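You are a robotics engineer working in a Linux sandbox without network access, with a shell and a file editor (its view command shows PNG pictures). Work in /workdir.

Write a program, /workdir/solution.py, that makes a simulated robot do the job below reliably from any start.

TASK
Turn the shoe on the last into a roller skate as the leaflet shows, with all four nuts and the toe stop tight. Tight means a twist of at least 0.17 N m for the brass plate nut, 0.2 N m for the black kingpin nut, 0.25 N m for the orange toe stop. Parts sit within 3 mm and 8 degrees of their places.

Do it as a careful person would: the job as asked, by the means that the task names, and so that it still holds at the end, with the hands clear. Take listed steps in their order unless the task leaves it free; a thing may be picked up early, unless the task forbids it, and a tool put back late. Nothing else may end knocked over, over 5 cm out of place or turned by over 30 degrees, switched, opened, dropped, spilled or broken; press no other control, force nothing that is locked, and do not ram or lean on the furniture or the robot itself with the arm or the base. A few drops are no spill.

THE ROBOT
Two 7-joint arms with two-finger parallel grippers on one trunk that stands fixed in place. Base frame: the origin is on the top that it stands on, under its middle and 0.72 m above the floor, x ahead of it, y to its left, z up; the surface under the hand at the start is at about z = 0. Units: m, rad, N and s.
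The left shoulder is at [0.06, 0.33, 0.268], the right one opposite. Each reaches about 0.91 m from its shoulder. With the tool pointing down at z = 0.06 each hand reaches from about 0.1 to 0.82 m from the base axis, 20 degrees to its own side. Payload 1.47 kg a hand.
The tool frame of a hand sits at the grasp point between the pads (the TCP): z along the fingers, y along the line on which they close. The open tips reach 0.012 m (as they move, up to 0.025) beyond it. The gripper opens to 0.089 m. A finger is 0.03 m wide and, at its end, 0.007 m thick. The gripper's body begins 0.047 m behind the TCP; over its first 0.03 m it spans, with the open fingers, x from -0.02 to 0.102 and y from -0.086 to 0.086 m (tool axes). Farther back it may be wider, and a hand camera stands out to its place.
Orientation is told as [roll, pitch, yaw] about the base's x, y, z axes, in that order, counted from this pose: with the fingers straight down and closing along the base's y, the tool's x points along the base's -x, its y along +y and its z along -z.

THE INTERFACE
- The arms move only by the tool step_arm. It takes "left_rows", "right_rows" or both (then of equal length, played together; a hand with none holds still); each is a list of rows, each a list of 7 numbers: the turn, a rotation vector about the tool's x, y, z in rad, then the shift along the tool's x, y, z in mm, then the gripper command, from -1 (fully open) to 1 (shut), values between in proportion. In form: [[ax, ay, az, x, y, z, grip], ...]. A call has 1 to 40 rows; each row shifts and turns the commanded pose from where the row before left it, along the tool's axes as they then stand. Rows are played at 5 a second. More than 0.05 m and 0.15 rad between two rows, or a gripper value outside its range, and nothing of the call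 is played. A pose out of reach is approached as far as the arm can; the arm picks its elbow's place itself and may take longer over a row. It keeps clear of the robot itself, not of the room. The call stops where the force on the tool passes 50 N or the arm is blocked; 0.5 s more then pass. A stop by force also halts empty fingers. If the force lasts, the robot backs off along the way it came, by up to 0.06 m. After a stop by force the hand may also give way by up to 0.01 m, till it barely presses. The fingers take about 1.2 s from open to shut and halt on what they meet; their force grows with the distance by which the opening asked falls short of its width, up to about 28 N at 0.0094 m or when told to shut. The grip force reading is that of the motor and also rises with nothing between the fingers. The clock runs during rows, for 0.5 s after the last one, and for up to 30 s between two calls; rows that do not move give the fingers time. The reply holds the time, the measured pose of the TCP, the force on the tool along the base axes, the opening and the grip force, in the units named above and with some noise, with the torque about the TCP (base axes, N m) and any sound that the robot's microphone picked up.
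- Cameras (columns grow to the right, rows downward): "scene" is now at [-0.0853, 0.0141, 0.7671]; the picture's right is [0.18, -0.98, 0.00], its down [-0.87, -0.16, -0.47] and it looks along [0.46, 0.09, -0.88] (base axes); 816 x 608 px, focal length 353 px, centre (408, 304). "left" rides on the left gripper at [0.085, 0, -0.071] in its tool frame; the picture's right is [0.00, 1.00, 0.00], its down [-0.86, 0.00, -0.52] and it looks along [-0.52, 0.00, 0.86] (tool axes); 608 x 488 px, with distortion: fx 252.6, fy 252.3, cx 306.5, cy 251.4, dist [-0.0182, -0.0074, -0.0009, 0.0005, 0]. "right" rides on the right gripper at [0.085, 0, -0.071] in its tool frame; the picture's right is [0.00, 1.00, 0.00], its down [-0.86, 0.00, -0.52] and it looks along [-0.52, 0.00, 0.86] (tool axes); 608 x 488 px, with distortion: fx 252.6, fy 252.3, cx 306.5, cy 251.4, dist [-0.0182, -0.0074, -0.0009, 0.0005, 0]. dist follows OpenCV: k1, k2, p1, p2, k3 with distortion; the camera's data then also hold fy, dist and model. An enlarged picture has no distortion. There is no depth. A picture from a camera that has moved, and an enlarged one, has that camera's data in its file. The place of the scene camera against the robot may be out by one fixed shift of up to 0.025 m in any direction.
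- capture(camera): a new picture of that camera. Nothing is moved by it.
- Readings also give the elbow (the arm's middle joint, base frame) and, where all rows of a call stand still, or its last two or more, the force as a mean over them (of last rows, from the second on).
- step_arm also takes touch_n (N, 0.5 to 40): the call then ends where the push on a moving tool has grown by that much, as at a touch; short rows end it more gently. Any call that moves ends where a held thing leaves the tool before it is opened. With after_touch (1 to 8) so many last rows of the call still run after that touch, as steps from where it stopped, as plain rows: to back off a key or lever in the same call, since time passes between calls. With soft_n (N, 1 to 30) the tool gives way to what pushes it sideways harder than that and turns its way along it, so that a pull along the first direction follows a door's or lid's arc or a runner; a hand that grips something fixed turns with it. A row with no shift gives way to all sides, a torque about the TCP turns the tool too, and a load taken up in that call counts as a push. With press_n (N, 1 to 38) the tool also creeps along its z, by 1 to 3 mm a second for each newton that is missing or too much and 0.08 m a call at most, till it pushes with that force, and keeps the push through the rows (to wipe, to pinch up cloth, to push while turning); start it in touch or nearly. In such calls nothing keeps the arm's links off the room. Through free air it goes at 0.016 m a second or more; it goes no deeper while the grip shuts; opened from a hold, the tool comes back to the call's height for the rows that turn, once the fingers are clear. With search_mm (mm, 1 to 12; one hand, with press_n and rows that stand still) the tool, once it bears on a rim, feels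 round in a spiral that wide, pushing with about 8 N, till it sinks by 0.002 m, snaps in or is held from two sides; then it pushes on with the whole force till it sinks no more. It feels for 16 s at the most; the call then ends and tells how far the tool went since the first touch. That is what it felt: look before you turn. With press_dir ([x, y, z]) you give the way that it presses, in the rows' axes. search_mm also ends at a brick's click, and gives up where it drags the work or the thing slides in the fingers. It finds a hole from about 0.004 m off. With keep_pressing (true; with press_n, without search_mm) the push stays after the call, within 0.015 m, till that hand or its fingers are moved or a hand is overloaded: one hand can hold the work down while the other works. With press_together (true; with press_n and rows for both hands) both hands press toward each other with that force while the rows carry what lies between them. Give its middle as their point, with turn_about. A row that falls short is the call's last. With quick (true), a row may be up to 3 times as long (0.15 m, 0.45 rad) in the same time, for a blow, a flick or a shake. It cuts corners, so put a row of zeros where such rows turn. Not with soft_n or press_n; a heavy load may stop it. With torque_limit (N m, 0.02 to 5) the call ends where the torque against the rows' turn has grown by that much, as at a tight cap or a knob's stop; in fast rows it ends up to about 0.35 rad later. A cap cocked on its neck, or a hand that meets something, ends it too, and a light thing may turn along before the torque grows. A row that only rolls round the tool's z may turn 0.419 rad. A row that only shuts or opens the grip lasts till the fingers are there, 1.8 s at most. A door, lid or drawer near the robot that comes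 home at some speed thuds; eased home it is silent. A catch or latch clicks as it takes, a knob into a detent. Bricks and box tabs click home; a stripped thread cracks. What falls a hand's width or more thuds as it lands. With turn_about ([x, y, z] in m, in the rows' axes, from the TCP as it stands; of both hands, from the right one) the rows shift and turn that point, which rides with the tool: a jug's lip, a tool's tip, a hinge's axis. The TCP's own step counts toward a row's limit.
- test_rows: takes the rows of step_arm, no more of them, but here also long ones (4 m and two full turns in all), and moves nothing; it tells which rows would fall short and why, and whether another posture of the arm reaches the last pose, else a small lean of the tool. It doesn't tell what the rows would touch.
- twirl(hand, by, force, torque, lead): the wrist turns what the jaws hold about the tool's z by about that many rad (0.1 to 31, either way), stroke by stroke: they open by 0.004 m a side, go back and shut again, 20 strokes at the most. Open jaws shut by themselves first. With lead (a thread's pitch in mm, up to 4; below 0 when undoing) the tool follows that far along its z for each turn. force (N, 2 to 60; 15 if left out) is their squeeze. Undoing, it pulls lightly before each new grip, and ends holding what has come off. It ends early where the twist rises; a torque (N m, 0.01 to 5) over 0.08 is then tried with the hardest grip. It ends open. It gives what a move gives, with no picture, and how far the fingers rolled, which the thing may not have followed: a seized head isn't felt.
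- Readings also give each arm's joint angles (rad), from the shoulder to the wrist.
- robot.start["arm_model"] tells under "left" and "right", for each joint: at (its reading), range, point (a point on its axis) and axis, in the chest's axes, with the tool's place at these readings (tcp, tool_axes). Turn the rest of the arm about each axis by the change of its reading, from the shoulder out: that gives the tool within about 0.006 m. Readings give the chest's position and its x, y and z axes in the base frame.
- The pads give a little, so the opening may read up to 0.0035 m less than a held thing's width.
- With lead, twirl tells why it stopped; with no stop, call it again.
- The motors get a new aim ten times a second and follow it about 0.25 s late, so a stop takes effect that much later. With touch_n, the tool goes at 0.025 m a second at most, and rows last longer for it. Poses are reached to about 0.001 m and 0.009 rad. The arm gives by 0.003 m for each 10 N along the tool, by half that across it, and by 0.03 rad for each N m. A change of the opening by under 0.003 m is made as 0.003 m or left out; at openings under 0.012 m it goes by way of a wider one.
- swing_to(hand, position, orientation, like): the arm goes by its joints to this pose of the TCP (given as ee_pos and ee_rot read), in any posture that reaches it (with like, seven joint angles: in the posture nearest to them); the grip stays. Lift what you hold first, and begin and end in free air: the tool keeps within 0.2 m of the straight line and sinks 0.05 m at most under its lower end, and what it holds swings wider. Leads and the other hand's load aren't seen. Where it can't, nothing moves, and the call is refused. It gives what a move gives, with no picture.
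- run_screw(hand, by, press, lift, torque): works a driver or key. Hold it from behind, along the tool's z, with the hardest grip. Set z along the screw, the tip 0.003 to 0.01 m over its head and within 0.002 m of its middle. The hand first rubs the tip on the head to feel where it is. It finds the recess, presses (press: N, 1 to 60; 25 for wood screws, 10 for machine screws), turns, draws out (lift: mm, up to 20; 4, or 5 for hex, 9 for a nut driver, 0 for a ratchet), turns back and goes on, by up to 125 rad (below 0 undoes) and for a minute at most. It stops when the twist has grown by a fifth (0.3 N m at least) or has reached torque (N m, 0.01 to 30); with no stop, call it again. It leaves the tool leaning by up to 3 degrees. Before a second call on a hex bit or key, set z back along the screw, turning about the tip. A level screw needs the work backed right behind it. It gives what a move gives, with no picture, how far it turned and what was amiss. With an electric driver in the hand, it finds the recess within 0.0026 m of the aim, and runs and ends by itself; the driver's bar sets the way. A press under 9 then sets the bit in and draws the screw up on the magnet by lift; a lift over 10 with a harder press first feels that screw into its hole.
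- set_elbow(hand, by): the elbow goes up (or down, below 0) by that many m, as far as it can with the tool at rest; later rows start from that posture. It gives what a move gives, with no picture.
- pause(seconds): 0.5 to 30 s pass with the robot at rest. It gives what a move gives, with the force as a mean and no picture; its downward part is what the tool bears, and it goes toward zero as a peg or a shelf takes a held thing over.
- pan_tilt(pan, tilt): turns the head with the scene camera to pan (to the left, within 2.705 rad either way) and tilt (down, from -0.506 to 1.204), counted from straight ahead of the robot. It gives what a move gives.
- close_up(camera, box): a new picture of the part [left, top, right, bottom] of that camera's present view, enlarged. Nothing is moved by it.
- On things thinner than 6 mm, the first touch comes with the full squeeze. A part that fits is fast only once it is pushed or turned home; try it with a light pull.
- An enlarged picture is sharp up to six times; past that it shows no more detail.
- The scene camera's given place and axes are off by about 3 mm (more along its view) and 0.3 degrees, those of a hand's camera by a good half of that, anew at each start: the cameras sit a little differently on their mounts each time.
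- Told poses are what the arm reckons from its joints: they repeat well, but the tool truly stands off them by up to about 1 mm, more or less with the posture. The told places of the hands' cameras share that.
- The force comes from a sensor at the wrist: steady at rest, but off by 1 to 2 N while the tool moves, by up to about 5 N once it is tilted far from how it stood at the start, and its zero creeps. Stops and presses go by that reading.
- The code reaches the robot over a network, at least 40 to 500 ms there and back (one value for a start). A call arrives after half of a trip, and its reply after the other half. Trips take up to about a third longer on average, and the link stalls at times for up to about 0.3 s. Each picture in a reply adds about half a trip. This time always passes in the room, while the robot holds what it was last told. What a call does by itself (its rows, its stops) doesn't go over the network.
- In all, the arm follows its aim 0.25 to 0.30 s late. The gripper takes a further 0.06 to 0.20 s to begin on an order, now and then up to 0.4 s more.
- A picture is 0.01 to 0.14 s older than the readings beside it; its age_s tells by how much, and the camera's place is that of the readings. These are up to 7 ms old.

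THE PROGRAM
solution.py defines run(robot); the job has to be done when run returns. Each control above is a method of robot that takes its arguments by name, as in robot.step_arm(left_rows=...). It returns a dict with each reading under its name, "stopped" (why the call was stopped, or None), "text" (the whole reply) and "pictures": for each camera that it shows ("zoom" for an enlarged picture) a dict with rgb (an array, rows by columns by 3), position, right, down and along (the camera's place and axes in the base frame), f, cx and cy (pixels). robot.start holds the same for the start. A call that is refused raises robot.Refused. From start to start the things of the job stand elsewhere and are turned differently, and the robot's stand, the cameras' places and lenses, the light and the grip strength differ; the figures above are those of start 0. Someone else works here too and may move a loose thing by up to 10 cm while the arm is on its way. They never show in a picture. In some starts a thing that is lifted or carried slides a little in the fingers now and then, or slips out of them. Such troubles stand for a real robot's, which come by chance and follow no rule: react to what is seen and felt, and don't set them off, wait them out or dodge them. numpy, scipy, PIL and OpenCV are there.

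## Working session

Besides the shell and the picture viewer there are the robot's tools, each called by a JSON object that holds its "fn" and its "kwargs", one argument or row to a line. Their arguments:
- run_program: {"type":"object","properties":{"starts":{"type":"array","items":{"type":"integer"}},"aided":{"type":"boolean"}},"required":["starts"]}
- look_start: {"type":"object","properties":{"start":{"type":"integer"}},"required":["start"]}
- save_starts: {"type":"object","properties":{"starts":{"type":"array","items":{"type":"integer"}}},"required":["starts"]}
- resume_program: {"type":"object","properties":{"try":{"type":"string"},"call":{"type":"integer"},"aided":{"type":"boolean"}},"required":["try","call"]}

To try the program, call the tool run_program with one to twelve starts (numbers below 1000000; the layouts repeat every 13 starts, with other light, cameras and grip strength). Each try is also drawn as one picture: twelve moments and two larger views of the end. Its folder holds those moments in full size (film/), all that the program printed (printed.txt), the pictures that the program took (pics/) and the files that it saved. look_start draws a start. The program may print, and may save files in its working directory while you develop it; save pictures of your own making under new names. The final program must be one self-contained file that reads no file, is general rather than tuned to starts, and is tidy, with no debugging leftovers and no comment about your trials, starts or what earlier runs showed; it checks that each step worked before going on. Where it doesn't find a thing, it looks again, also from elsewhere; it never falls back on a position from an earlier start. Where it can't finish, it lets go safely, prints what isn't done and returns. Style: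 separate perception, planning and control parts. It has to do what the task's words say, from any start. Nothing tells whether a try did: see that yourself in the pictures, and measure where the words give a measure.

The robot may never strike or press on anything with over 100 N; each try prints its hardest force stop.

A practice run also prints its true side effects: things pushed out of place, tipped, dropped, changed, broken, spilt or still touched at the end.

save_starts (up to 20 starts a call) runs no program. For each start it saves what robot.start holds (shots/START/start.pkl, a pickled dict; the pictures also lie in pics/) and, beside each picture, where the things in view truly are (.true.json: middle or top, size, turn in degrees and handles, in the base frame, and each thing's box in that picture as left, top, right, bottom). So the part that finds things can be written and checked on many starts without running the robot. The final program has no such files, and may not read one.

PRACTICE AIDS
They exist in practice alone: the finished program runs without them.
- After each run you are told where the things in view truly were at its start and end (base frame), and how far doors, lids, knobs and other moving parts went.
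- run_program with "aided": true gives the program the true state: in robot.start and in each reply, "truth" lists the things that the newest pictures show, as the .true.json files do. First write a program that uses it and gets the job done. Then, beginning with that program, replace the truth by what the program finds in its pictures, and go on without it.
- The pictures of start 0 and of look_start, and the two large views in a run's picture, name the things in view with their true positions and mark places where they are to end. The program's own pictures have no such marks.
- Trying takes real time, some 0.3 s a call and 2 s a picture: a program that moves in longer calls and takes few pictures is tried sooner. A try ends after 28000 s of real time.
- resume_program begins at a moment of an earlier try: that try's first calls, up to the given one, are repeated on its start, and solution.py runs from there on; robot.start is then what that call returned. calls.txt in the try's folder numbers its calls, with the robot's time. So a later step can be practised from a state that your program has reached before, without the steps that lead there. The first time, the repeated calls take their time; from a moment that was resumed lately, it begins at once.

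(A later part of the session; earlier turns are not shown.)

{"fn": "run_program", "kwargs": {
  "starts": [39,40,41,42,43,44,45,46,47,48,50,51],
  "aided": true
}}

```text
start 39: the program ran to its end; ended at 1892 s after 1544 calls; force stops 0; side effects: none; picture: runs/017_start39/film.png
truly, at the start (base frame, m): blue skate plate middle [0.412, 0.053, 0.049], turned 90.0 degrees; red truck cushion middle [0.221, 0.477, 0.012], turned -29.0 degrees; skate truck middle [0.369, -0.18, 0.035], turned 179.0 degrees; white truck cushion middle [0.347, 0.223, 0.017], turned -102.0 degrees; cushion retainer middle [0.287, 0.369, 0.021], turned 90.0 degrees; red truck cushion middle [0.346, 0.457, 0.017], turned 14.0 degrees; skate truck middle [0.438, -0.351, 0.033], turned -87.0 degrees; white truck cushion middle [0.36, 0.132, 0.017], turned -119.0 degrees; cushion retainer middle [0.287, 0.431, 0.021], turned 90.0 degrees; green toe spacer middle [0.454, -0.178, 0.016], turned 37.0 degrees; brass plate nut middle [0.221, 0.366, 0.017], turned -152.0 degrees; black kingpin nut middle [0.285, 0.313, 0.017], turned -151.0 degrees; brass plate nut middle [0.175, 0.22, 0.017], turned -104.0 degrees; black kingpin nut middle [0.28, 0.228, 0.017], turned -38.0 degrees; orange toe stop middle [0.24, -0.265, 0.027], turned 165.0 degrees; skate shoe middle [0.267, 0.05, 0.09], turned 90.0 degrees
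truly, at the end (base frame, m): blue skate plate middle [0.267, 0.056, 0.179], turned 90.0 degrees; red truck cushion middle [0.268, 0.092, 0.169], turned -58.0 degrees; skate truck middle [0.263, -0.045, 0.187], turned -96.0 degrees; white truck cushion middle [0.347, 0.223, 0.017], turned -102.0 degrees; cushion retainer middle [0.287, 0.369, 0.021], turned 90.0 degrees; red truck cushion middle [0.268, -0.026, 0.169], turned -19.0 degrees; skate truck middle [0.395, -0.232, 0.037], turned -150.0 degrees; white truck cushion middle [0.36, 0.132, 0.017], turned -119.0 degrees; cushion retainer middle [0.287, 0.431, 0.021], turned 90.0 degrees; green toe spacer middle [0.454, -0.178, 0.016], turned 37.0 degrees; brass plate nut middle [0.267, 0.013, 0.162], turned -179.0 degrees; black kingpin nut middle [0.285, 0.313, 0.017], turned -151.0 degrees; brass plate nut middle [0.267, 0.055, 0.162], turned -116.0 degrees; black kingpin nut middle [0.28, 0.228, 0.017], turned -38.0 degrees; orange toe stop middle [0.24, -0.265, 0.027], turned 165.0 degrees
565 truck at the toe: the truck left the fingers
626 truck at the toe: there is no place for the truck
672 truck at the toe: the fingers met something on their way to the truck
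695 truck at the toe: the fingers met something on their way to the truck
1124 truck at the toe: the fingers met something on their way to the truck
1518 truck at the toe: the fingers met something on their way to the truck
1890 truck at the toe: the fingers met something on their way to the truck
1890 Stopped: the truck at the toe could not be fitted.
1890 Not done: truck at the toe, white cushion at the heel, white cushion at the toe, retainer at the heel, retainer at the toe, black nut at the heel, black nut at the toe, green spacer, toe stop.
end 1892.0 cpu 537

start 40: the program ran to its end; ended at 1523 s after 763 calls; force stops 0; side effects: none; picture: runs/017_start40/film.png
truly, at the start (base frame, m): blue skate plate middle [0.412, 0.053, 0.049], turned 90.0 degrees; red truck cushion middle [0.332, 0.435, 0.017], turned -45.0 degrees; skate truck middle [0.201, -0.201, 0.035], turned 10.0 degrees; white truck cushion middle [0.474, 0.014, 0.012], turned -125.0 degrees; cushion retainer middle [0.287, 0.369, 0.021], turned 90.0 degrees; red truck cushion middle [0.477, 0.36, 0.011], turned 82.0 degrees; skate truck middle [0.269, -0.357, 0.038], turned -65.0 degrees; white truck cushion middle [0.181, 0.292, 0.017], turned 139.0 degrees; cushion retainer middle [0.287, 0.431, 0.021], turned 90.0 degrees; green toe spacer middle [0.455, -0.201, 0.016], turned 135.0 degrees; brass plate nut middle [0.36, 0.18, 0.017], turned -64.0 degrees; black kingpin nut middle [0.474, 0.238, 0.013], turned 90.0 degrees; brass plate nut middle [0.364, 0.297, 0.017], turned -96.0 degrees; black kingpin nut middle [0.18, 0.238, 0.017], turned -19.0 degrees; orange toe stop middle [0.388, -0.34, 0.027], turned -66.0 degrees; skate shoe middle [0.267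, 0.05, 0.09], turned 90.0 degrees
truly, at the end (base frame, m): blue skate plate middle [0.263, 0.057, 0.179], turned 91.0 degrees; red truck cushion middle [0.265, -0.024, 0.168], turned -123.0 degrees; skate truck middle [0.264, -0.044, 0.186], turned -90.0 degrees; white truck cushion middle [0.263, 0.092, 0.185], turned -47.0 degrees; cushion retainer middle [0.262, 0.092, 0.194], turned 179.0 degrees; red truck cushion middle [0.262, 0.091, 0.168], turned 146.0 degrees; skate truck middle [0.263, 0.11, 0.186], turned 90.0 degrees; white truck cushion middle [0.264, -0.025, 0.185], turned 81.0 degrees; cushion retainer middle [0.264, -0.025, 0.194], turned 179.0 degrees; green toe spacer middle [0.261, 0.164, 0.161], turned 125.0 degrees; brass plate nut middle [0.264, 0.013, 0.162], turned -56.0 degrees; black kingpin nut middle [0.263, 0.092, 0.203], turned 85.0 degrees; brass plate nut middle [0.263, 0.055, 0.162], turned -74.0 degrees; black kingpin nut middle [0.264, -0.024, 0.203], turned -10.0 degrees; orange toe stop middle [0.262, 0.164, 0.182], turned -73.0 degrees
1151 toe stop: the toe stop does not go on its pin
1262 toe stop: the toe stop does not go on its pin
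1369 toe stop: the toe stop does not go on its pin
end 1523.4 cpu 135

start 41: the program ran to its end; ended at 1425 s after 728 calls; force stops 0; side effects: skate stop is still touched; picture: runs/017_start41/film.png
truly, at the start (base frame, m): blue skate plate middle [0.412, 0.053, 0.049], turned 90.0 degrees; red truck cushion middle [0.203, 0.292, 0.017], turned 139.0 degrees; skate truck middle [0.272, -0.181, 0.038], turned 90.0 degrees; white truck cushion middle [0.459, 0.281, 0.017], turned 137.0 degrees; cushion retainer middle [0.287, 0.369, 0.021], turned 90.0 degrees; red truck cushion middle [0.24, 0.396, 0.017], turned 64.0 degrees; skate truck middle [0.298, -0.359, 0.034], turned 91.0 degrees; white truck cushion middle [0.332, 0.369, 0.017], turned 19.0 degrees; cushion retainer middle [0.287, 0.431, 0.021], turned 90.0 degrees; green toe spacer middle [0.184, -0.127, 0.016], turned 84.0 degrees; brass plate nut middle [0.364, 0.484, 0.01], turned 179.0 degrees; black kingpin nut middle [0.385, 0.23, 0.017], turned 37.0 degrees; brass plate nut middle [0.431, 0.406, 0.017], turned -152.0 degrees; black kingpin nut middle [0.442, 0.349, 0.017], turned -121.0 degrees; orange toe stop middle [0.42, -0.362, 0.027], turned -30.0 degrees; skate shoe middle [0.267, 0.05, 0.09], turned 90.0 degrees
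truly, at the end (base frame, m): blue skate plate middle [0.267, 0.04, 0.191], turned 91.0 degrees; red truck cushion middle [0.267, 0.076, 0.184], turned 97.0 degrees; skate truck middle [0.269, -0.06, 0.188], turned -89.0 degrees; white truck cushion middle [0.266, 0.074, 0.201], turned 163.0 degrees; cushion retainer middle [0.266, 0.073, 0.209], turned 179.0 degrees; red truck cushion middle [0.269, -0.04, 0.172], turned 139.0 degrees; skate truck middle [0.266, 0.093, 0.204], turned 91.0 degrees; white truck cushion middle [0.269, -0.042, 0.189], turned -70.0 degrees; cushion retainer middle [0.269, -0.042, 0.197], turned 179.0 degrees; green toe spacer middle [0.265, 0.147, 0.185], turned 71.0 degrees; brass plate nut middle [0.266, 0.039, 0.174], turned 72.0 degrees; black kingpin nut middle [0.269, -0.043, 0.206], turned 35.0 degrees; brass plate nut middle [0.267, -0.002, 0.17], turned 167.0 degrees; black kingpin nut middle [0.266, 0.072, 0.218], turned -153.0 degrees; orange toe stop middle [0.265, 0.145, 0.211], turned 46.0 degrees; skate shoe middle [0.266, 0.043, 0.101], turned 92.0 degrees
559 truck at the heel: the truck left the fingers
1276 toe stop: the toe stop does not go on its pin
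1424 toe stop: the toe stop does not go on its pin
1425 toe stop: there is no place for the toe stop
1425 toe stop: there is no place for the toe stop
1425 toe stop: there is no place for the toe stop
1425 toe stop: there is no place for the toe stop
1425 toe stop: there is no place for the toe stop
1425 toe stop: there is no place for the toe stop
1425 toe stop: there is no place for the toe stop
1425 toe stop: there is no place for the toe stop
1425 toe stop: there is no place for the toe stop
1425 toe stop: there is no place for the toe stop
1425 Stopped: the toe stop could not be fitted.
1425 Not done: toe stop.
1425 The hand is not clear: there is no place for the toe stop.
end 1425.4 cpu 169

start 42: the program ran to its end; ended at 1486 s after 744 calls; force stops 0; side effects: none; picture: runs/017_start42/film.png
truly, at the start (base frame, m): blue skate plate middle [0.412, 0.053, 0.049], turned 90.0 degrees; red truck cushion middle [0.231, 0.384, 0.017], turned 168.0 degrees; skate truck middle [0.314, -0.264, 0.035], turned 11.0 degrees; white truck cushion middle [0.415, 0.449, 0.017], turned -154.0 degrees; cushion retainer middle [0.287, 0.369, 0.021], turned 90.0 degrees; red truck cushion middle [0.464, 0.175, 0.017], turned -41.0 degrees; skate truck middle [0.222, -0.313, 0.035], turned 174.0 degrees; white truck cushion middle [0.434, 0.226, 0.017], turned -105.0 degrees; cushion retainer middle [0.287, 0.431, 0.021], turned 90.0 degrees; green toe spacer middle [0.211, -0.216, 0.016], turned -35.0 degrees; brass plate nut middle [0.36, 0.347, 0.017], turned 76.0 degrees; black kingpin nut middle [0.176, 0.311, 0.017], turned -5.0 degrees; brass plate nut middle [0.463, -0.033, 0.017], turned -171.0 degrees; black kingpin nut middle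 [0.402, 0.372, 0.017], turned -161.0 degrees; orange toe stop middle [0.296, -0.156, 0.027], turned 86.0 degrees; skate shoe middle [0.267, 0.05, 0.09], turned 90.0 degrees
truly, at the end (base frame, m): blue skate plate middle [0.263, 0.059, 0.179], turned 92.0 degrees; red truck cushion middle [0.266, -0.022, 0.168], turned -128.0 degrees; skate truck middle [0.266, -0.041, 0.186], turned -89.0 degrees; white truck cushion middle [0.266, -0.022, 0.185], turned 101.0 degrees; cushion retainer middle [0.263, 0.094, 0.194], turned 178.0 degrees; red truck cushion middle [0.262, 0.094, 0.168], turned -39.0 degrees; skate truck middle [0.262, 0.113, 0.186], turned 91.0 degrees; white truck cushion middle [0.263, 0.094, 0.185], turned -30.0 degrees; cushion retainer middle [0.265, -0.023, 0.194], turned -180.0 degrees; green toe spacer middle [0.26, 0.165, 0.161], turned -33.0 degrees; brass plate nut middle [0.264, 0.014, 0.162], turned 54.0 degrees; black kingpin nut middle [0.266, -0.022, 0.203], turned -12.0 degrees; brass plate nut middle [0.264, 0.056, 0.162], turned 178.0 degrees; black kingpin nut middle [0.262, 0.094, 0.203], turned -168.0 degrees; orange toe stop middle [0.26, 0.166, 0.182], turned -151.0 degrees
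1130 toe stop: the toe stop does not go on its pin
1237 toe stop: the toe stop does not go on its pin
1348 toe stop: the toe stop does not go on its pin
end 1486.2 cpu 118

start 43: the program ran to its end; ended at 1269 s after 744 calls; force stops 0; side effects: none; picture: runs/017_start43/film.png
truly, at the start (base frame, m): blue skate plate middle [0.412, 0.053, 0.049], turned 90.0 degrees; red truck cushion middle [0.364, 0.195, 0.017], turned -160.0 degrees; skate truck middle [0.205, -0.18, 0.035], turned 139.0 degrees; white truck cushion middle [0.331, 0.3, 0.017], turned -46.0 degrees; cushion retainer middle [0.287, 0.369, 0.021], turned 90.0 degrees; red truck cushion middle [0.463, 0.16, 0.017], turned -174.0 degrees; skate truck middle [0.335, -0.381, 0.031], turned 117.0 degrees; white truck cushion middle [0.213, 0.251, 0.017], turned 51.0 degrees; cushion retainer middle [0.287, 0.431, 0.021], turned 90.0 degrees; green toe spacer middle [0.303, -0.241, 0.016], turned 133.0 degrees; brass plate nut middle [0.183, 0.322, 0.017], turned 24.0 degrees; black kingpin nut middle [0.373, 0.401, 0.017], turned 7.0 degrees; brass plate nut middle [0.228, 0.307, 0.017], turned 118.0 degrees; black kingpin nut middle [0.396, 0.468, 0.017], turned -110.0 degrees; orange toe stop middle [0.442, -0.287, 0.027], turned 62.0 degrees; skate shoe middle [0.267, 0.05, 0.09], turned 90.0 degrees
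truly, at the end (base frame, m): blue skate plate middle [0.267, 0.055, 0.179], turned 90.0 degrees; red truck cushion middle [0.267, 0.09, 0.168], turned -70.0 degrees; skate truck middle [0.266, -0.045, 0.186], turned -91.0 degrees; white truck cushion middle [0.266, -0.026, 0.185], turned -48.0 degrees; cushion retainer middle [0.266, -0.026, 0.194], turned 177.0 degrees; red truck cushion middle [0.267, -0.026, 0.168], turned -127.0 degrees; skate truck middle [0.268, 0.108, 0.186], turned 89.0 degrees; white truck cushion middle [0.268, 0.09, 0.185], turned 69.0 degrees; cushion retainer middle [0.268, 0.09, 0.194], turned -5.0 degrees; green toe spacer middle [0.268, 0.161, 0.161], turned 118.0 degrees; brass plate nut middle [0.267, 0.012, 0.162], turned -16.0 degrees; black kingpin nut middle [0.267, -0.026, 0.203], turned -1.0 degrees; brass plate nut middle [0.267, 0.054, 0.162], turned 124.0 degrees; black kingpin nut middle [0.267, 0.09, 0.203], turned -118.0 degrees; orange toe stop middle [0.268, 0.162, 0.182], turned 51.0 degrees
288 brass nut at the toe: the brass nut left the fingers
758 white cushion at the toe: the jaws did not get the white cushion
771 white cushion at the toe: the white cushion is no longer where it was seen
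end 1268.8 cpu 173

start 44: the program ran to its end; ended at 1660 s after 871 calls; force stops 0; side effects: skate shoe was pushed out of place; picture: runs/017_start44/film.png
truly, at the start (base frame, m): blue skate plate middle [0.412, 0.053, 0.049], turned 90.0 degrees; red truck cushion middle [0.484, 0.393, 0.011], turned 85.0 degrees; skate truck middle [0.258, -0.171, 0.035], turned -45.0 degrees; white truck cushion middle [0.175, 0.102, 0.017], turned -7.0 degrees; cushion retainer middle [0.287, 0.369, 0.021], turned 90.0 degrees; red truck cushion middle [0.235, 0.478, 0.012], turned -112.0 degrees; skate truck middle [0.355, -0.399, 0.025], turned 92.0 degrees; white truck cushion middle [0.371, 0.258, 0.017], turned -6.0 degrees; cushion retainer middle [0.287, 0.431, 0.021], turned 90.0 degrees; green toe spacer middle [0.378, -0.154, 0.016], turned 128.0 degrees; brass plate nut middle [0.477, 0.074, 0.011], turned -100.0 degrees; black kingpin nut middle [0.264, 0.319, 0.017], turned 77.0 degrees; brass plate nut middle [0.426, 0.456, 0.017], turned 7.0 degrees; black kingpin nut middle [0.431, 0.228, 0.017], turned 18.0 degrees; orange toe stop middle [0.215, -0.321, 0.027], turned 149.0 degrees; skate shoe middle [0.267, 0.05, 0.09], turned 90.0 degrees
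truly, at the end (base frame, m): blue skate plate middle [0.24, 0.11, 0.179], turned 100.0 degrees; red truck cushion middle [0.235, 0.144, 0.168], turned -142.0 degrees; skate truck middle [0.259, 0.012, 0.186], turned -80.0 degrees; white truck cushion middle [0.235, 0.144, 0.185], turned -116.0 degrees; cushion retainer middle [0.235, 0.144, 0.194], turned -172.0 degrees; red truck cushion middle [0.256, 0.03, 0.168], turned -101.0 degrees; skate truck middle [0.231, 0.164, 0.186], turned 100.0 degrees; green toe spacer middle [0.221, 0.214, 0.162], turned 138.0 degrees; brass plate nut middle [0.24, 0.107, 0.162], turned -147.0 degrees; black kingpin nut middle [0.234, 0.144, 0.203], turned 46.0 degrees; brass plate nut middle [0.248, 0.066, 0.162], turned 40.0 degrees; black kingpin nut middle [0.255, 0.03, 0.203], turned 6.0 degrees; orange toe stop middle [0.395, 0.305, 0.027], turned 100.0 degrees
933 black nut at the toe: the jaws did not get the black nut
948 black nut at the toe: the black nut is no longer where it was seen
1266 toe stop: the toe stop does not go on its pin
1376 toe stop: the toe stop does not go on its pin
1381 toe stop: the toe stop left the fingers
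1482 toe stop: the fingers met something on their way to the toe stop
1508 toe stop: the toe stop does not come away
1510 toe stop: the left hand does not come clear
1512 toe stop: the left hand does not come clear
1548 toe stop: the plate is not to be seen on the sole
1575 toe stop: the toe stop met something above its pin
1614 toe stop: the plate is not to be seen on the sole
1641 toe stop: the toe stop met something above its pin
1641 Stopped: the toe stop could not be fitted.
1641 Not done: toe stop.
end 1659.5 cpu 162

start 45: the program ran to its end; ended at 1277 s after 701 calls; force stops 0; side effects: none; picture: runs/017_start45/film.png
truly, at the start (base frame, m): blue skate plate middle [0.412, 0.053, 0.049], turned 90.0 degrees; red truck cushion middle [0.385, 0.422, 0.017], turned -156.0 degrees; skate truck middle [0.272, -0.181, 0.038], turned 90.0 degrees; white truck cushion middle [0.458, 0.289, 0.017], turned -169.0 degrees; cushion retainer middle [0.287, 0.369, 0.021], turned 90.0 degrees; red truck cushion middle [0.367, 0.153, 0.017], turned 177.0 degrees; skate truck middle [0.257, -0.403, 0.027], turned 106.0 degrees; white truck cushion middle [0.294, 0.236, 0.017], turned 63.0 degrees; cushion retainer middle [0.287, 0.431, 0.021], turned 90.0 degrees; green toe spacer middle [0.452, -0.336, 0.016], turned 87.0 degrees; brass plate nut middle [0.384, 0.292, 0.017], turned -60.0 degrees; black kingpin nut middle [0.196, 0.361, 0.017], turned -107.0 degrees; brass plate nut middle [0.428, 0.391, 0.017], turned 164.0 degrees; black kingpin nut middle [0.2, 0.46, 0.017], turned 94.0 degrees; orange toe stop middle [0.388, -0.346, 0.027], turned 109.0 degrees; skate shoe middle [0.267, 0.05, 0.09], turned 90.0 degrees
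truly, at the end (base frame, m): blue skate plate middle [0.269, 0.056, 0.179], turned 89.0 degrees; red truck cushion middle [0.269, -0.025, 0.168], turned -170.0 degrees; skate truck middle [0.27, 0.11, 0.186], turned 89.0 degrees; white truck cushion middle [0.269, -0.025, 0.185], turned -166.0 degrees; cushion retainer middle [0.269, -0.025, 0.194], turned -2.0 degrees; red truck cushion middle [0.269, 0.092, 0.168], turned 100.0 degrees; skate truck middle [0.268, -0.043, 0.186], turned -91.0 degrees; white truck cushion middle [0.27, 0.091, 0.185], turned -103.0 degrees; cushion retainer middle [0.27, 0.091, 0.194], turned -3.0 degrees; green toe spacer middle [0.271, 0.163, 0.161], turned 89.0 degrees; brass plate nut middle [0.269, 0.055, 0.162], turned -41.0 degrees; black kingpin nut middle [0.268, -0.025, 0.203], turned -80.0 degrees; brass plate nut middle [0.268, 0.013, 0.162], turned 154.0 degrees; black kingpin nut middle [0.27, 0.091, 0.203], turned 65.0 degrees; orange toe stop middle [0.27, 0.163, 0.182], turned 98.0 degrees
186 brass nut at the heel: the jaws did not get the brass nut
850 black nut at the heel: the black nut does not go on its pin
end 1276.8 cpu 128

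start 46: the program ran to its end; ended at 1418 s after 769 calls; force stops 0; side effects: none; picture: runs/017_start46/film.png
truly, at the start (base frame, m): blue skate plate middle [0.412, 0.053, 0.049], turned 90.0 degrees; red truck cushion middle [0.407, 0.468, 0.017], turned 80.0 degrees; skate truck middle [0.23, -0.335, 0.036], turned -93.0 degrees; white truck cushion middle [0.403, 0.27, 0.017], turned -134.0 degrees; cushion retainer middle [0.287, 0.369, 0.021], turned 90.0 degrees; red truck cushion middle [0.241, 0.434, 0.017], turned 77.0 degrees; skate truck middle [0.4, -0.377, 0.032], turned 112.0 degrees; white truck cushion middle [0.198, 0.277, 0.017], turned 29.0 degrees; cushion retainer middle [0.287, 0.431, 0.021], turned 90.0 degrees; green toe spacer middle [0.308, -0.141, 0.016], turned 101.0 degrees; brass plate nut middle [0.456, 0.18, 0.017], turned 92.0 degrees; black kingpin nut middle [0.458, 0.413, 0.017], turned -122.0 degrees; brass plate nut middle [0.172, 0.195, 0.017], turned -104.0 degrees; black kingpin nut middle [0.315, 0.266, 0.017], turned -126.0 degrees; orange toe stop middle [0.381, -0.236, 0.027], turned 118.0 degrees; skate shoe middle [0.267, 0.05, 0.09], turned 90.0 degrees
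truly, at the end (base frame, m): blue skate plate middle [0.266, 0.055, 0.179], turned 91.0 degrees; red truck cushion middle [0.267, -0.026, 0.168], turned 126.0 degrees; skate truck middle [0.269, -0.045, 0.186], turned -89.0 degrees; white truck cushion middle [0.267, -0.026, 0.185], turned -123.0 degrees; cushion retainer middle [0.268, -0.026, 0.194], turned 0.0 degrees; red truck cushion middle [0.264, 0.09, 0.168], turned 165.0 degrees; skate truck middle [0.264, 0.109, 0.186], turned 91.0 degrees; white truck cushion middle [0.266, 0.09, 0.185], turned -10.0 degrees; cushion retainer middle [0.265, 0.091, 0.194], turned -7.0 degrees; green toe spacer middle [0.263, 0.161, 0.161], turned 155.0 degrees; brass plate nut middle [0.266, 0.012, 0.162], turned 83.0 degrees; black kingpin nut middle [0.265, 0.09, 0.203], turned -129.0 degrees; brass plate nut middle [0.266, 0.054, 0.162], turned -94.0 degrees; black kingpin nut middle [0.268, -0.026, 0.203], turned -146.0 degrees; orange toe stop middle [0.263, 0.162, 0.182], turned 34.0 degrees
281 brass nut at the toe: the brass nut left the fingers
509 red cushion at the heel: the red cushion left the fingers
728 white cushion at the toe: the jaws did not get the white cushion
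741 white cushion at the toe: the white cushion is no longer where it was seen
1285 toe stop: the toe stop does not go on its pin
end 1417.9 cpu 180

start 47: the program ran to its end; ended at 1745 s after 1084 calls; force stops 0; side effects: none; picture: runs/017_start47/film.png
truly, at the start (base frame, m): blue skate plate middle [0.412, 0.053, 0.049], turned 90.0 degrees; red truck cushion middle [0.173, -0.043, 0.017], turned 35.0 degrees; skate truck middle [0.327, -0.143, 0.035], turned -105.0 degrees; white truck cushion middle [0.262, 0.304, 0.017], turned 14.0 degrees; cushion retainer middle [0.287, 0.369, 0.021], turned 90.0 degrees; red truck cushion middle [0.248, 0.397, 0.017], turned 76.0 degrees; skate truck middle [0.379, -0.32, 0.035], turned -27.0 degrees; white truck cushion middle [0.222, 0.468, 0.017], turned -151.0 degrees; cushion retainer middle [0.287, 0.431, 0.021], turned 90.0 degrees; green toe spacer middle [0.279, -0.269, 0.016], turned -135.0 degrees; brass plate nut middle [0.451, 0.386, 0.017], turned -73.0 degrees; black kingpin nut middle [0.177, 0.261, 0.017], turned 26.0 degrees; brass plate nut middle [0.176, 0.154, 0.017], turned 12.0 degrees; black kingpin nut middle [0.478, 0.209, 0.012], turned -90.0 degrees; orange toe stop middle [0.241, -0.436, 0.016], turned 135.0 degrees; skate shoe middle [0.267, 0.05, 0.09], turned 90.0 degrees
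truly, at the end (base frame, m): blue skate plate middle [0.268, 0.058, 0.179], turned 90.0 degrees; skate truck middle [0.269, -0.042, 0.186], turned -90.0 degrees; skate truck middle [0.269, 0.113, 0.186], turned 89.0 degrees; green toe spacer middle [0.268, 0.165, 0.162], turned -151.0 degrees; brass plate nut middle [0.268, 0.056, 0.162], turned -74.0 degrees; black kingpin nut middle [0.268, 0.093, 0.203], turned 12.0 degrees; brass plate nut middle [0.268, 0.014, 0.162], turned 3.0 degrees; black kingpin nut middle [0.269, -0.023, 0.203], turned 30.0 degrees; orange toe stop middle [0.396, -0.296, 0.031], turned 120.0 degrees
339 brass nut at the toe: the brass nut is no longer where it was seen
1227 toe stop: the toe stop is no longer where it was seen
1306 toe stop: the toe stop is no longer where it was seen
1390 toe stop: the toe stop is no longer where it was seen
1476 toe stop: the toe stop is no longer where it was seen
1565 toe stop: the toe stop is no longer where it was seen
1651 toe stop: the toe stop is no longer where it was seen
1742 toe stop: the toe stop is no longer where it was seen
1742 Stopped: the toe stop could not be fitted.
1742 Not done: toe stop.
end 1745.0 cpu 211

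start 48: the program ran to its end; ended at 1360 s after 742 calls; force stops 0; side effects: none; picture: runs/017_start48/film.png
truly, at the start (base frame, m): blue skate plate middle [0.412, 0.053, 0.049], turned 90.0 degrees; red truck cushion middle [0.337, 0.432, 0.017], turned 79.0 degrees; skate truck middle [0.207, -0.207, 0.035], turned -133.0 degrees; white truck cushion middle [0.461, 0.31, 0.017], turned -166.0 degrees; cushion retainer middle [0.287, 0.369, 0.021], turned 90.0 degrees; red truck cushion middle [0.284, 0.305, 0.017], turned -31.0 degrees; skate truck middle [0.316, -0.332, 0.035], turned 1.0 degrees; white truck cushion middle [0.182, 0.231, 0.017], turned -22.0 degrees; cushion retainer middle [0.287, 0.431, 0.021], turned 90.0 degrees; green toe spacer middle [0.241, -0.321, 0.016], turned -156.0 degrees; brass plate nut middle [0.304, 0.232, 0.017], turned 35.0 degrees; black kingpin nut middle [0.211, 0.421, 0.017], turned 61.0 degrees; brass plate nut middle [0.477, 0.141, 0.011], turned -169.0 degrees; black kingpin nut middle [0.216, 0.302, 0.017], turned -97.0 degrees; orange toe stop middle [0.347, -0.161, 0.027], turned 90.0 degrees; skate shoe middle [0.267, 0.05, 0.09], turned 90.0 degrees
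truly, at the end (base frame, m): blue skate plate middle [0.268, 0.058, 0.179], turned 91.0 degrees; red truck cushion middle [0.27, -0.023, 0.168], turned 156.0 degrees; skate truck middle [0.268, 0.112, 0.186], turned 90.0 degrees; white truck cushion middle [0.27, -0.023, 0.185], turned -163.0 degrees; cushion retainer middle [0.267, 0.093, 0.194], turned 176.0 degrees; red truck cushion middle [0.269, 0.093, 0.168], turned -61.0 degrees; skate truck middle [0.27, -0.042, 0.186], turned -90.0 degrees; white truck cushion middle [0.268, 0.093, 0.185], turned 52.0 degrees; cushion retainer middle [0.27, -0.023, 0.194], turned -180.0 degrees; green toe spacer middle [0.267, 0.164, 0.161], turned -163.0 degrees; brass plate nut middle [0.268, 0.015, 0.162], turned 24.0 degrees; black kingpin nut middle [0.268, 0.093, 0.203], turned 53.0 degrees; brass plate nut middle [0.268, 0.057, 0.162], turned -153.0 degrees; black kingpin nut middle [0.269, -0.023, 0.203], turned -103.0 degrees; orange toe stop middle [0.267, 0.165, 0.182], turned -43.0 degrees
1114 toe stop: the toe stop does not go on its pin
1215 toe stop: the toe stop does not go on its pin
1217 toe stop: the right hand does not come clear
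end 1360.3 cpu 152

start 50: the program ran to its end; ended at 807 s after 489 calls; force stops 0; side effects: none; picture: runs/017_start50/film.png
truly, at the start (base frame, m): blue skate plate middle [0.412, 0.003, 0.049], turned 90.0 degrees; red truck cushion middle [0.196, 0.307, 0.017], turned 35.0 degrees; skate truck middle [0.217, -0.189, 0.035], turned -88.0 degrees; white truck cushion middle [0.275, 0.438, 0.011], turned 0.0 degrees; cushion retainer middle [0.287, 0.319, 0.021], turned 90.0 degrees; red truck cushion middle [0.456, 0.272, 0.017], turned 19.0 degrees; skate truck middle [0.284, -0.284, 0.035], turned -75.0 degrees; white truck cushion middle [0.341, 0.192, 0.017], turned 145.0 degrees; cushion retainer middle [0.287, 0.381, 0.021], turned 90.0 degrees; green toe spacer middle [0.452, -0.367, 0.016], turned 43.0 degrees; brass plate nut middle [0.205, 0.246, 0.017], turned -174.0 degrees; black kingpin nut middle [0.353, 0.238, 0.017], turned 141.0 degrees; brass plate nut middle [0.195, 0.204, 0.017], turned 168.0 degrees; black kingpin nut middle [0.284, 0.188, 0.017], turned -131.0 degrees; orange toe stop middle [0.381, -0.419, 0.027], turned -99.0 degrees; skate shoe middle [0.267, 0.0, 0.09], turned 90.0 degrees
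truly, at the end (base frame, m): blue skate plate middle [0.266, 0.008, 0.179], turned 89.0 degrees; red truck cushion middle [0.196, 0.307, 0.017], turned 35.0 degrees; skate truck middle [0.217, -0.189, 0.035], turned -88.0 degrees; cushion retainer middle [0.287, 0.319, 0.021], turned 90.0 degrees; red truck cushion middle [0.456, 0.272, 0.017], turned 19.0 degrees; skate truck middle [0.284, -0.284, 0.035], turned -75.0 degrees; white truck cushion middle [0.341, 0.192, 0.017], turned 145.0 degrees; cushion retainer middle [0.287, 0.381, 0.021], turned 90.0 degrees; green toe spacer middle [0.452, -0.367, 0.016], turned 43.0 degrees; brass plate nut middle [0.266, -0.037, 0.162], turned 169.0 degrees; black kingpin nut middle [0.353, 0.238, 0.017], turned 141.0 degrees; brass plate nut middle [0.195, 0.204, 0.017], turned 168.0 degrees; black kingpin nut middle [0.284, 0.188, 0.017], turned -131.0 degrees; orange toe stop middle [0.381, -0.419, 0.027], turned -99.0 degrees
198 brass nut at the heel: there is no way to take the brass nut
433 brass nut at the toe: there is no way to take the brass nut
558 brass nut at the toe: the brass nut is no longer where it was seen
595 brass nut at the toe: the brass nut is no longer where it was seen
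624 brass nut at the toe: the brass nut is no longer where it was seen
664 brass nut at the toe: the brass nut is no longer where it was seen
785 brass nut at the toe: the brass nut is no longer where it was seen
800 brass nut at the toe: the brass nut is no longer where it was seen
800 Stopped: the brass nut at the toe could not be fitted.
800 Not done: brass nut at the toe, red cushion at the heel, red cushion at the toe, truck at the heel, truck at the toe, white cushion at the heel, white cushion at the toe, retainer at the heel, retainer at the toe, black nut at the heel, black nut at the toe, green spacer, toe stop.
end 806.5 cpu 207

start 51: the program ran to its end; ended at 1530 s after 860 calls; force stops 0; side effects: none; picture: runs/017_start51/film.png
truly, at the start (base frame, m): blue skate plate middle [0.412, 0.053, 0.049], turned 90.0 degrees; red truck cushion middle [0.36, 0.029, 0.017], turned -32.0 degrees; skate truck middle [0.222, -0.208, 0.035], turned -125.0 degrees; white truck cushion middle [0.464, 0.433, 0.017], turned -76.0 degrees; cushion retainer middle [0.287, 0.369, 0.021], turned 90.0 degrees; red truck cushion middle [0.253, 0.248, 0.017], turned 138.0 degrees; skate truck middle [0.415, -0.396, 0.025], turned 90.0 degrees; white truck cushion middle [0.197, 0.323, 0.017], turned -170.0 degrees; cushion retainer middle [0.287, 0.431, 0.021], turned 90.0 degrees; green toe spacer middle [0.465, -0.089, 0.016], turned 48.0 degrees; brass plate nut middle [0.22, 0.443, 0.017], turned -48.0 degrees; black kingpin nut middle [0.35, 0.414, 0.017], turned -87.0 degrees; brass plate nut middle [0.371, 0.315, 0.017], turned -81.0 degrees; black kingpin nut middle [0.199, 0.236, 0.017], turned -132.0 degrees; orange toe stop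 middle [0.461, -0.261, 0.027], turned -93.0 degrees; skate shoe middle [0.267, 0.05, 0.09], turned 90.0 degrees
truly, at the end (base frame, m): blue skate plate middle [0.264, 0.056, 0.179], turned 89.0 degrees; red truck cushion middle [0.262, -0.026, 0.168], turned 28.0 degrees; skate truck middle [0.262, -0.044, 0.186], turned -91.0 degrees; white truck cushion middle [0.264, 0.091, 0.185], turned -79.0 degrees; cushion retainer middle [0.263, -0.024, 0.194], turned 13.0 degrees; red truck cushion middle [0.264, 0.09, 0.168], turned 147.0 degrees; skate truck middle [0.265, 0.109, 0.186], turned 89.0 degrees; white truck cushion middle [0.263, -0.025, 0.185], turned 123.0 degrees; cushion retainer middle [0.264, 0.091, 0.194], turned -2.0 degrees; green toe spacer middle [0.265, 0.162, 0.161], turned 17.0 degrees; brass plate nut middle [0.264, 0.054, 0.162], turned -60.0 degrees; black kingpin nut middle [0.264, 0.091, 0.203], turned 165.0 degrees; brass plate nut middle [0.263, 0.012, 0.162], turned -97.0 degrees; black kingpin nut middle [0.263, -0.025, 0.203], turned -141.0 degrees; orange toe stop middle [0.266, 0.163, 0.182], turned -105.0 degrees
868 black nut at the heel: the black nut does not come to rest where it should
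870 black nut at the heel: the black nut left the fingers
1008 black nut at the heel: the black nut met something above its pin
1056 black nut at the heel: the black nut left the fingers
1178 black nut at the toe: the black nut is no longer where it was seen
1198 black nut at the toe: the black nut is no longer where it was seen
end 1530.1 cpu 204
```

```bash
cd /workdir; awk '/green spacer: done/{f=1} f' runs/017_start42/log.txt | cut -c1-260 | head -70
```

```text
[583 1041] ## green spacer: done
[584 1044]   . swing r 0  [ 326.1 -166.   320.5] [  0.   0. -20.] F [-0.3  0.9  0.6] Tz 0.01 w 27.3 j7 -2.24 
[585 1046]   . swing r 0  [ 325.7 -165.2  166.9] [  0.   0. -20.] F [0.  0.6 0.5] Tz 0.02 w 27.3 j7 -2.23 
[586 1046]   . capture 
[587 1046]   . close_up [241, 115, 373, 221]
[587 1046] identify 1 at [ 295.6 -154.6   27. ] x1 -> toe stop [ 295.3 -155.9   27. ] tilt 0 hd 0 q 0.82 ERR [-0.7  0.1  0. ] true tilt 0 yaw 86.0 cpu 0.3
[587 1046] best_grasp R toe stop c 0.7 at [ 297.9 -157.4   53.4] tilt 0 lean 0 held [ 3.   0.  26.4] op 54 cpu 0.6
[588 1049]   . step_ r 1  [ 325.6 -165.2  166.9] [  0.  -0. -20.] F [-0.1  0.4  0.3] Tz 0.02 w 53.3 j7 -2.23 
[589 1050]   . swing r 0  [ 297.8 -157.   153.8] [ -0.  -0. -30.] F [-0.5  0.9  0.7] Tz 0.02 w 53.3 j7 -1.98 
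[590 1050]   . close_up [253, 164, 363, 252]
[590 1050] identify 1 at [ 295.3 -155.9   27. ] x2 -> toe stop [ 295.5 -155.8   27. ] tilt 0 hd 0 q 0.80 ERR [-0.5  0.2  0. ] true tilt 0 yaw 86.0 cpu 0.5
[590 1050] best_grasp R toe stop c 0.6 at [ 298.1 -157.3   53.4] tilt 0 lean 0 held [ 3.   0.  26.4] op 54 cpu 0.7
[592 1054]   . step_ r 3  [ 297.9 -157.8   99.2] [ -0.   0. -30.] F [-0.3  0.7  0.8] Tz 0.01 w 53.3 j7 -1.98 
[593 1056]   . step_ r 4 tou7 [ 297.9 -157.2   67.9] [ -0.  -0. -30.] F [-0.2  0.8  0.2] Tz 0.02 w 53.3 j7 -1.98 
[594 1057]   . step_ r 5 tou4 [ 297.9 -157.1   53.3] [ -0.  -0. -30.] F [-0.1  0.6  0.5] Tz 0.01 w 53.3 j7 -1.98 
[595 1059]   . step_ r 1  [ 297.9 -157.1   53.6] [ -0.  -0. -30.] F [-0.4  0.4  0.7] Tz 0.02 w 41.2 j7 -1.98 
[596 1060]   . step_ r 2 tou15 [ 297.6 -157.3   68.6] [ -0.  -0. -30.] F [-0.1  0.6  0.2] Tz 0.01 w 41.2 j7 -1.98 
[597 1062]   . step_ r 3  [ 298.  -157.7  113.8] [ -0.  -0. -30.] F [-0.6  1.   0.2] Tz 0.01 w 41.2 j7 -1.98 
[598 1064]   . swing r 0  [ 298.5 -157.6  320.4] [  0.   0. -31.] F [-0.4  0.7  0.4] Tz 0.01 w 41.2 j7 -1.98 
[599 1066]   . swing r 0  [267.1 163.8 268.8] [ -0.  -0. -30.] F [0.  0.7 0. ] Tz 0.02 w 41.2 j7 -1.45 
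[600 1066]   . close_up [234, 232, 387, 354]
[600 1066] find_in_hand toe stop was [ 2.7  0.  26.6] now [ 3.   0.  25.5] change [-0.2  0.   1.1] [-0.  -0.2 -0. ] q 0.55 ERR [-0.4  0.2  1.3] true tilt 0 yaw 86.0 cpu 0.1
[601 1068]   . step_ r 3  [268.  164.5 267.1] [ -0.   0. -15.] F [-0.1  0.7  0.2] Tz 0.01 w 41.2 j7 -1.71 
[602 1070]   . step_ r 5 tou7 [268.5 164.7 225.6] [ -0.   0. -15.] F [-0.4  0.5  0.5] Tz 0.01 w 41.2 j7 -1.71 
[603 1072]   . step_ r 1 tou7 [267.3 163.5 225.3] [ -0.   0. -15.] F [-0.5  0.6  0.4] Tz 0.01 w 41.2 j7 -1.71 
[604 1072]   . step_ r 1 tou7 [268.3 164.8 225.7] [ -0.   0. -15.] F [-0.5  0.6  0.2] Tz 0.01 w 41.2 j7 -1.71 
[605 1073]   . step_ r 1 tou7 [268.2 164.7 225.6] [ -0.   0. -15.] F [-0.5  0.6 -0.1] Tz 0.01 w 41.2 j7 -1.71 
[606 1075]   . step_ r 6 tou4 [268.3 165.1 214.3] [ -0.   0. -15.] F [-0.4  0.9  1.3] Tz 0.02 w 41.2 j7 -1.7 STOP 6 (right hand): touch; the 
[607 1093]   . step_ r 5 pre6 [268.4 165.3 213.3] [ -1.   0. -15.] F [-1.3 -1.6  6.9] Tz 0.02 w 41.2 j7 -1.69  the right tool went since the first touch: [0.0001, 0.0004, -0.001]
[608 1094]   . step_ r 2 tou4 [268.4 165.3 213.3] [ -1.   0. -15.] F [-0.7  0.5  1.8] Tz 0.01 w 41.2 j7 -1.69 STOP 2 (right hand): touch; the 
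[609 1112]   . step_ r 5 pre6 [268.3 165.4 213. ] [ -1.   0. -15.] F [-2.1 -3.   7.4] Tz -0.02 w 41.2 j7 -1.69  the right tool went since the first touch: [-0.0002, 0.0, -0.0003]
[610 1113]   . step_ r 2 tou4 [268.3 165.3 213.1] [ -1.   0. -15.] F [-0.8  0.1  1.4] Tz 0.01 w 41.2 j7 -1.69 STOP 2 (right hand): touch; the 
[611 1130]   . step_ r 5 pre6 [268.3 165.5 212.3] [ -2.   1. -15.] F [-4.6 -7.7  8. ] Tz 0.02 w 41.2 j7 -1.69  the right tool went since the first touch: [0.0001, 0.0001, -0.0007]
[611 1130] ## toe stop: the toe stop does not go on its pin
[612 1132]   . step_ r 7  [268.7 166.7 348.9] [ -2.   1. -15.] F [-0.3  0.8 -0.2] Tz 0.02 w 40.9 j7 -1.69 
[613 1135]   . swing r 0  [ 393.4 -203.9  112.7] [ 0.  0. -0.] F [-0.4  0.7  0.6] Tz 0.02 w 40.9 j7 -2.78 
[615 1138]   . step_ r 5 tou7 [ 394.  -203.5   66.3] [ 0.  0. -0.] F [-0.2  0.5 -0.1] Tz 0.01 w 40.9 j7 -2.78 
[616 1140]   . step_ r 6 tou4 [ 393.3 -203.4   52.4] [ 0.  0. -0.] F [-0.4  0.4  1.2] Tz 0.01 w 40.9 j7 -2.78 STOP 6 (right hand): touch; the 
[617 1141]   . step_ r 1  [ 393.3 -203.4   52.3] [ 0.  0. -0.] F [-0.1  0.7  0.7] Tz 0.01 w 53.6 j7 -2.79 
[618 1143]   . step_ r 4  [ 393.7 -203.8  102.3] [ 0.  0. -0.] F [-0.2  0.8  0.8] Tz 0.01 w 53.6 j7 -2.78 
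[619 1145]   . swing r 0  [ 393.6 -203.4  320.7] [ 0. -0. -0.] F [0.  0.8 0.5] Tz 0.01 w 53.6 j7 -2.77 
[620 1147]   . swing r 0  [266.3  57.1 261.3] [0. 0. 0.] F [-0.2  0.7  0.5] Tz 0.01 w 53.6 j7 -2.07 
[621 1147]   . capture 
[622 1153]   . swing r 0  [265.1  58.3 260.9] [  -0.    0. -180.] F [-0.3  0.9  0.9] Tz 0.01 w 53.6 j7 1.06 
[623 1153]   . capture 
[623 1153] measure_plate [1.7 1.  0. ] 0.29 cpu 0.4
[624 1156]   . swing r 0  [ 373.7 -176.   320. ] [ -0.  -0. 120.] F [-0.2  0.6  0.5] Tz 0.01 w 53.6 j7 1.49 
[625 1157]   . swing r 0  [ 374.3 -174.8  166.2] [  0.   0. 120.] F [0.1 1.  0.5] Tz 0.01 w 53.6 j7 1.49 
[626 1157]   . capture 
[627 1157]   . close_up [242, 119, 364, 217]
[627 1157] identify 1 at [ 390.2 -203.3   27. ] x1 -> toe stop [ 390.5 -201.8   27. ] tilt 0 hd 0 q 0.83 ERR [-0.5  0.2  0. ] true tilt 0 yaw 116.0 cpu 0.2
[627 1157] best_grasp R toe stop c 0.0 at [ 389.  -199.2   53.4] tilt 0 lean 0 held [ 3.   0.  26.4] op 54 cpu 0.6
[628 1160]   . swing r 0  [ 388.7 -199.2  153.1] [  0.  -0. 120.] F [0.1 0.6 0.8] Tz 0.01 w 53.6 j7 1.42 
[629 1160]   . close_up [247, 164, 358, 252]
[629 1160] identify 1 at [ 390.5 -201.8   27. ] x2 -> toe stop [ 390.4 -201.7   27. ] tilt 0 hd 0 q 0.82 ERR [-0.6  0.3  0. ] true tilt 0 yaw 116.0 cpu 0.3
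[629 1160] best_grasp R toe stop c 0.0 at [ 388.9 -199.1   53.4] tilt 0 lean 0 held [ 3.   0.  26.4] op 54 cpu 0.5
[631 1162]   . step_ r 3  [ 388.7 -199.3   98.5] [  0.   0. 120.] F [-0.4  0.9  0.7] Tz 0.01 w 53.6 j7 1.42 
[632 1164]   . step_ r 4 tou7 [ 389.2 -199.    68. ] [  0.   0. 120.] F [-0.1  0.9  0.9] Tz 0.01 w 53.6 j7 1.43 
[633 1166]   . step_ r 5 tou4 [ 389.  -199.1   53.1] [  0.   0. 120.] F [-0.5  0.9  0.9] Tz 0.01 w 53.6 j7 1.43 
[634 1168]   . step_ r 1  [ 389.1 -199.1   53.3] [ -0.   0. 120.] F [-0.2  1.1  1. ] Tz 0.01 w 41.5 j7 1.43 
[635 1170]   . step_ r 2 tou15 [ 388.8 -199.4   68.1] [ -0.   0. 120.] F [-0.4  0.7  0.4] Tz 0.0 w 41.5 j7 1.42 
[636 1171]   . step_ r 3  [ 388.8 -199.5  113.9] [ -0.   0. 120.] F [-0.1  0.7  0. ] Tz 0.01 w 41.5 j7 1.42 
[637 1173]   . swing r 0  [ 388.8 -199.6  319.7] [ -0.   0. 120.] F [-0.4  1.1  0.4] Tz 0.01 w 41.5 j7 1.41 
[638 1176]   . swing r 0  [264.6 167.5 268.1] [  0.  -0. 105.] F [-0.1  0.9  0.2] Tz 0.01 w 41.5 j7 2.49 
[639 1176]   . close_up [221, 224, 384, 355]
[639 1176] find_in_hand toe stop was [ 2.9  0.  26.3] now [ 3.3  0.  25.2] change [-0.3  0.   1.1] [-0.  -1.2 -0. ] q 0.45 ERR [-0.6  0.4  0.9] true tilt 0 yaw 102.0 cpu 0.1
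[640 1180]   . step_ r 5 tou7 [263.5 168.9 225.3] [  0.   1. 105.] F [-0.5  0.5  0.6] Tz 0.0 w 41.5 j7 2.5 
[641 1182]   . step_ r 6 tou4 [263.7 169.7 217.4] [  0.   1. 105.] F [ 1.   3.2 -1.1] Tz 0.01 w 41.5 j7 2.51 STOP 5 (right hand): touch; the 
[642 1199]   . step_ r 5 pre6 [261.4 170.  213.7] [  0.   2. 105.] F [ 1.  11.3  0. ] Tz 0.06 w 41.2 j7 2.51  the right tool went since the first touch: [-0.0029, 0.0005, -0.0003]
[643 1201]   . step_ r 2 tou4 [261.4 170.  213.7] [  0.   2. 105.] F [0.1 1.  1.3] Tz 0.01 w 41.2 j7 2.51 STOP 2 (right hand): touch; the 
```

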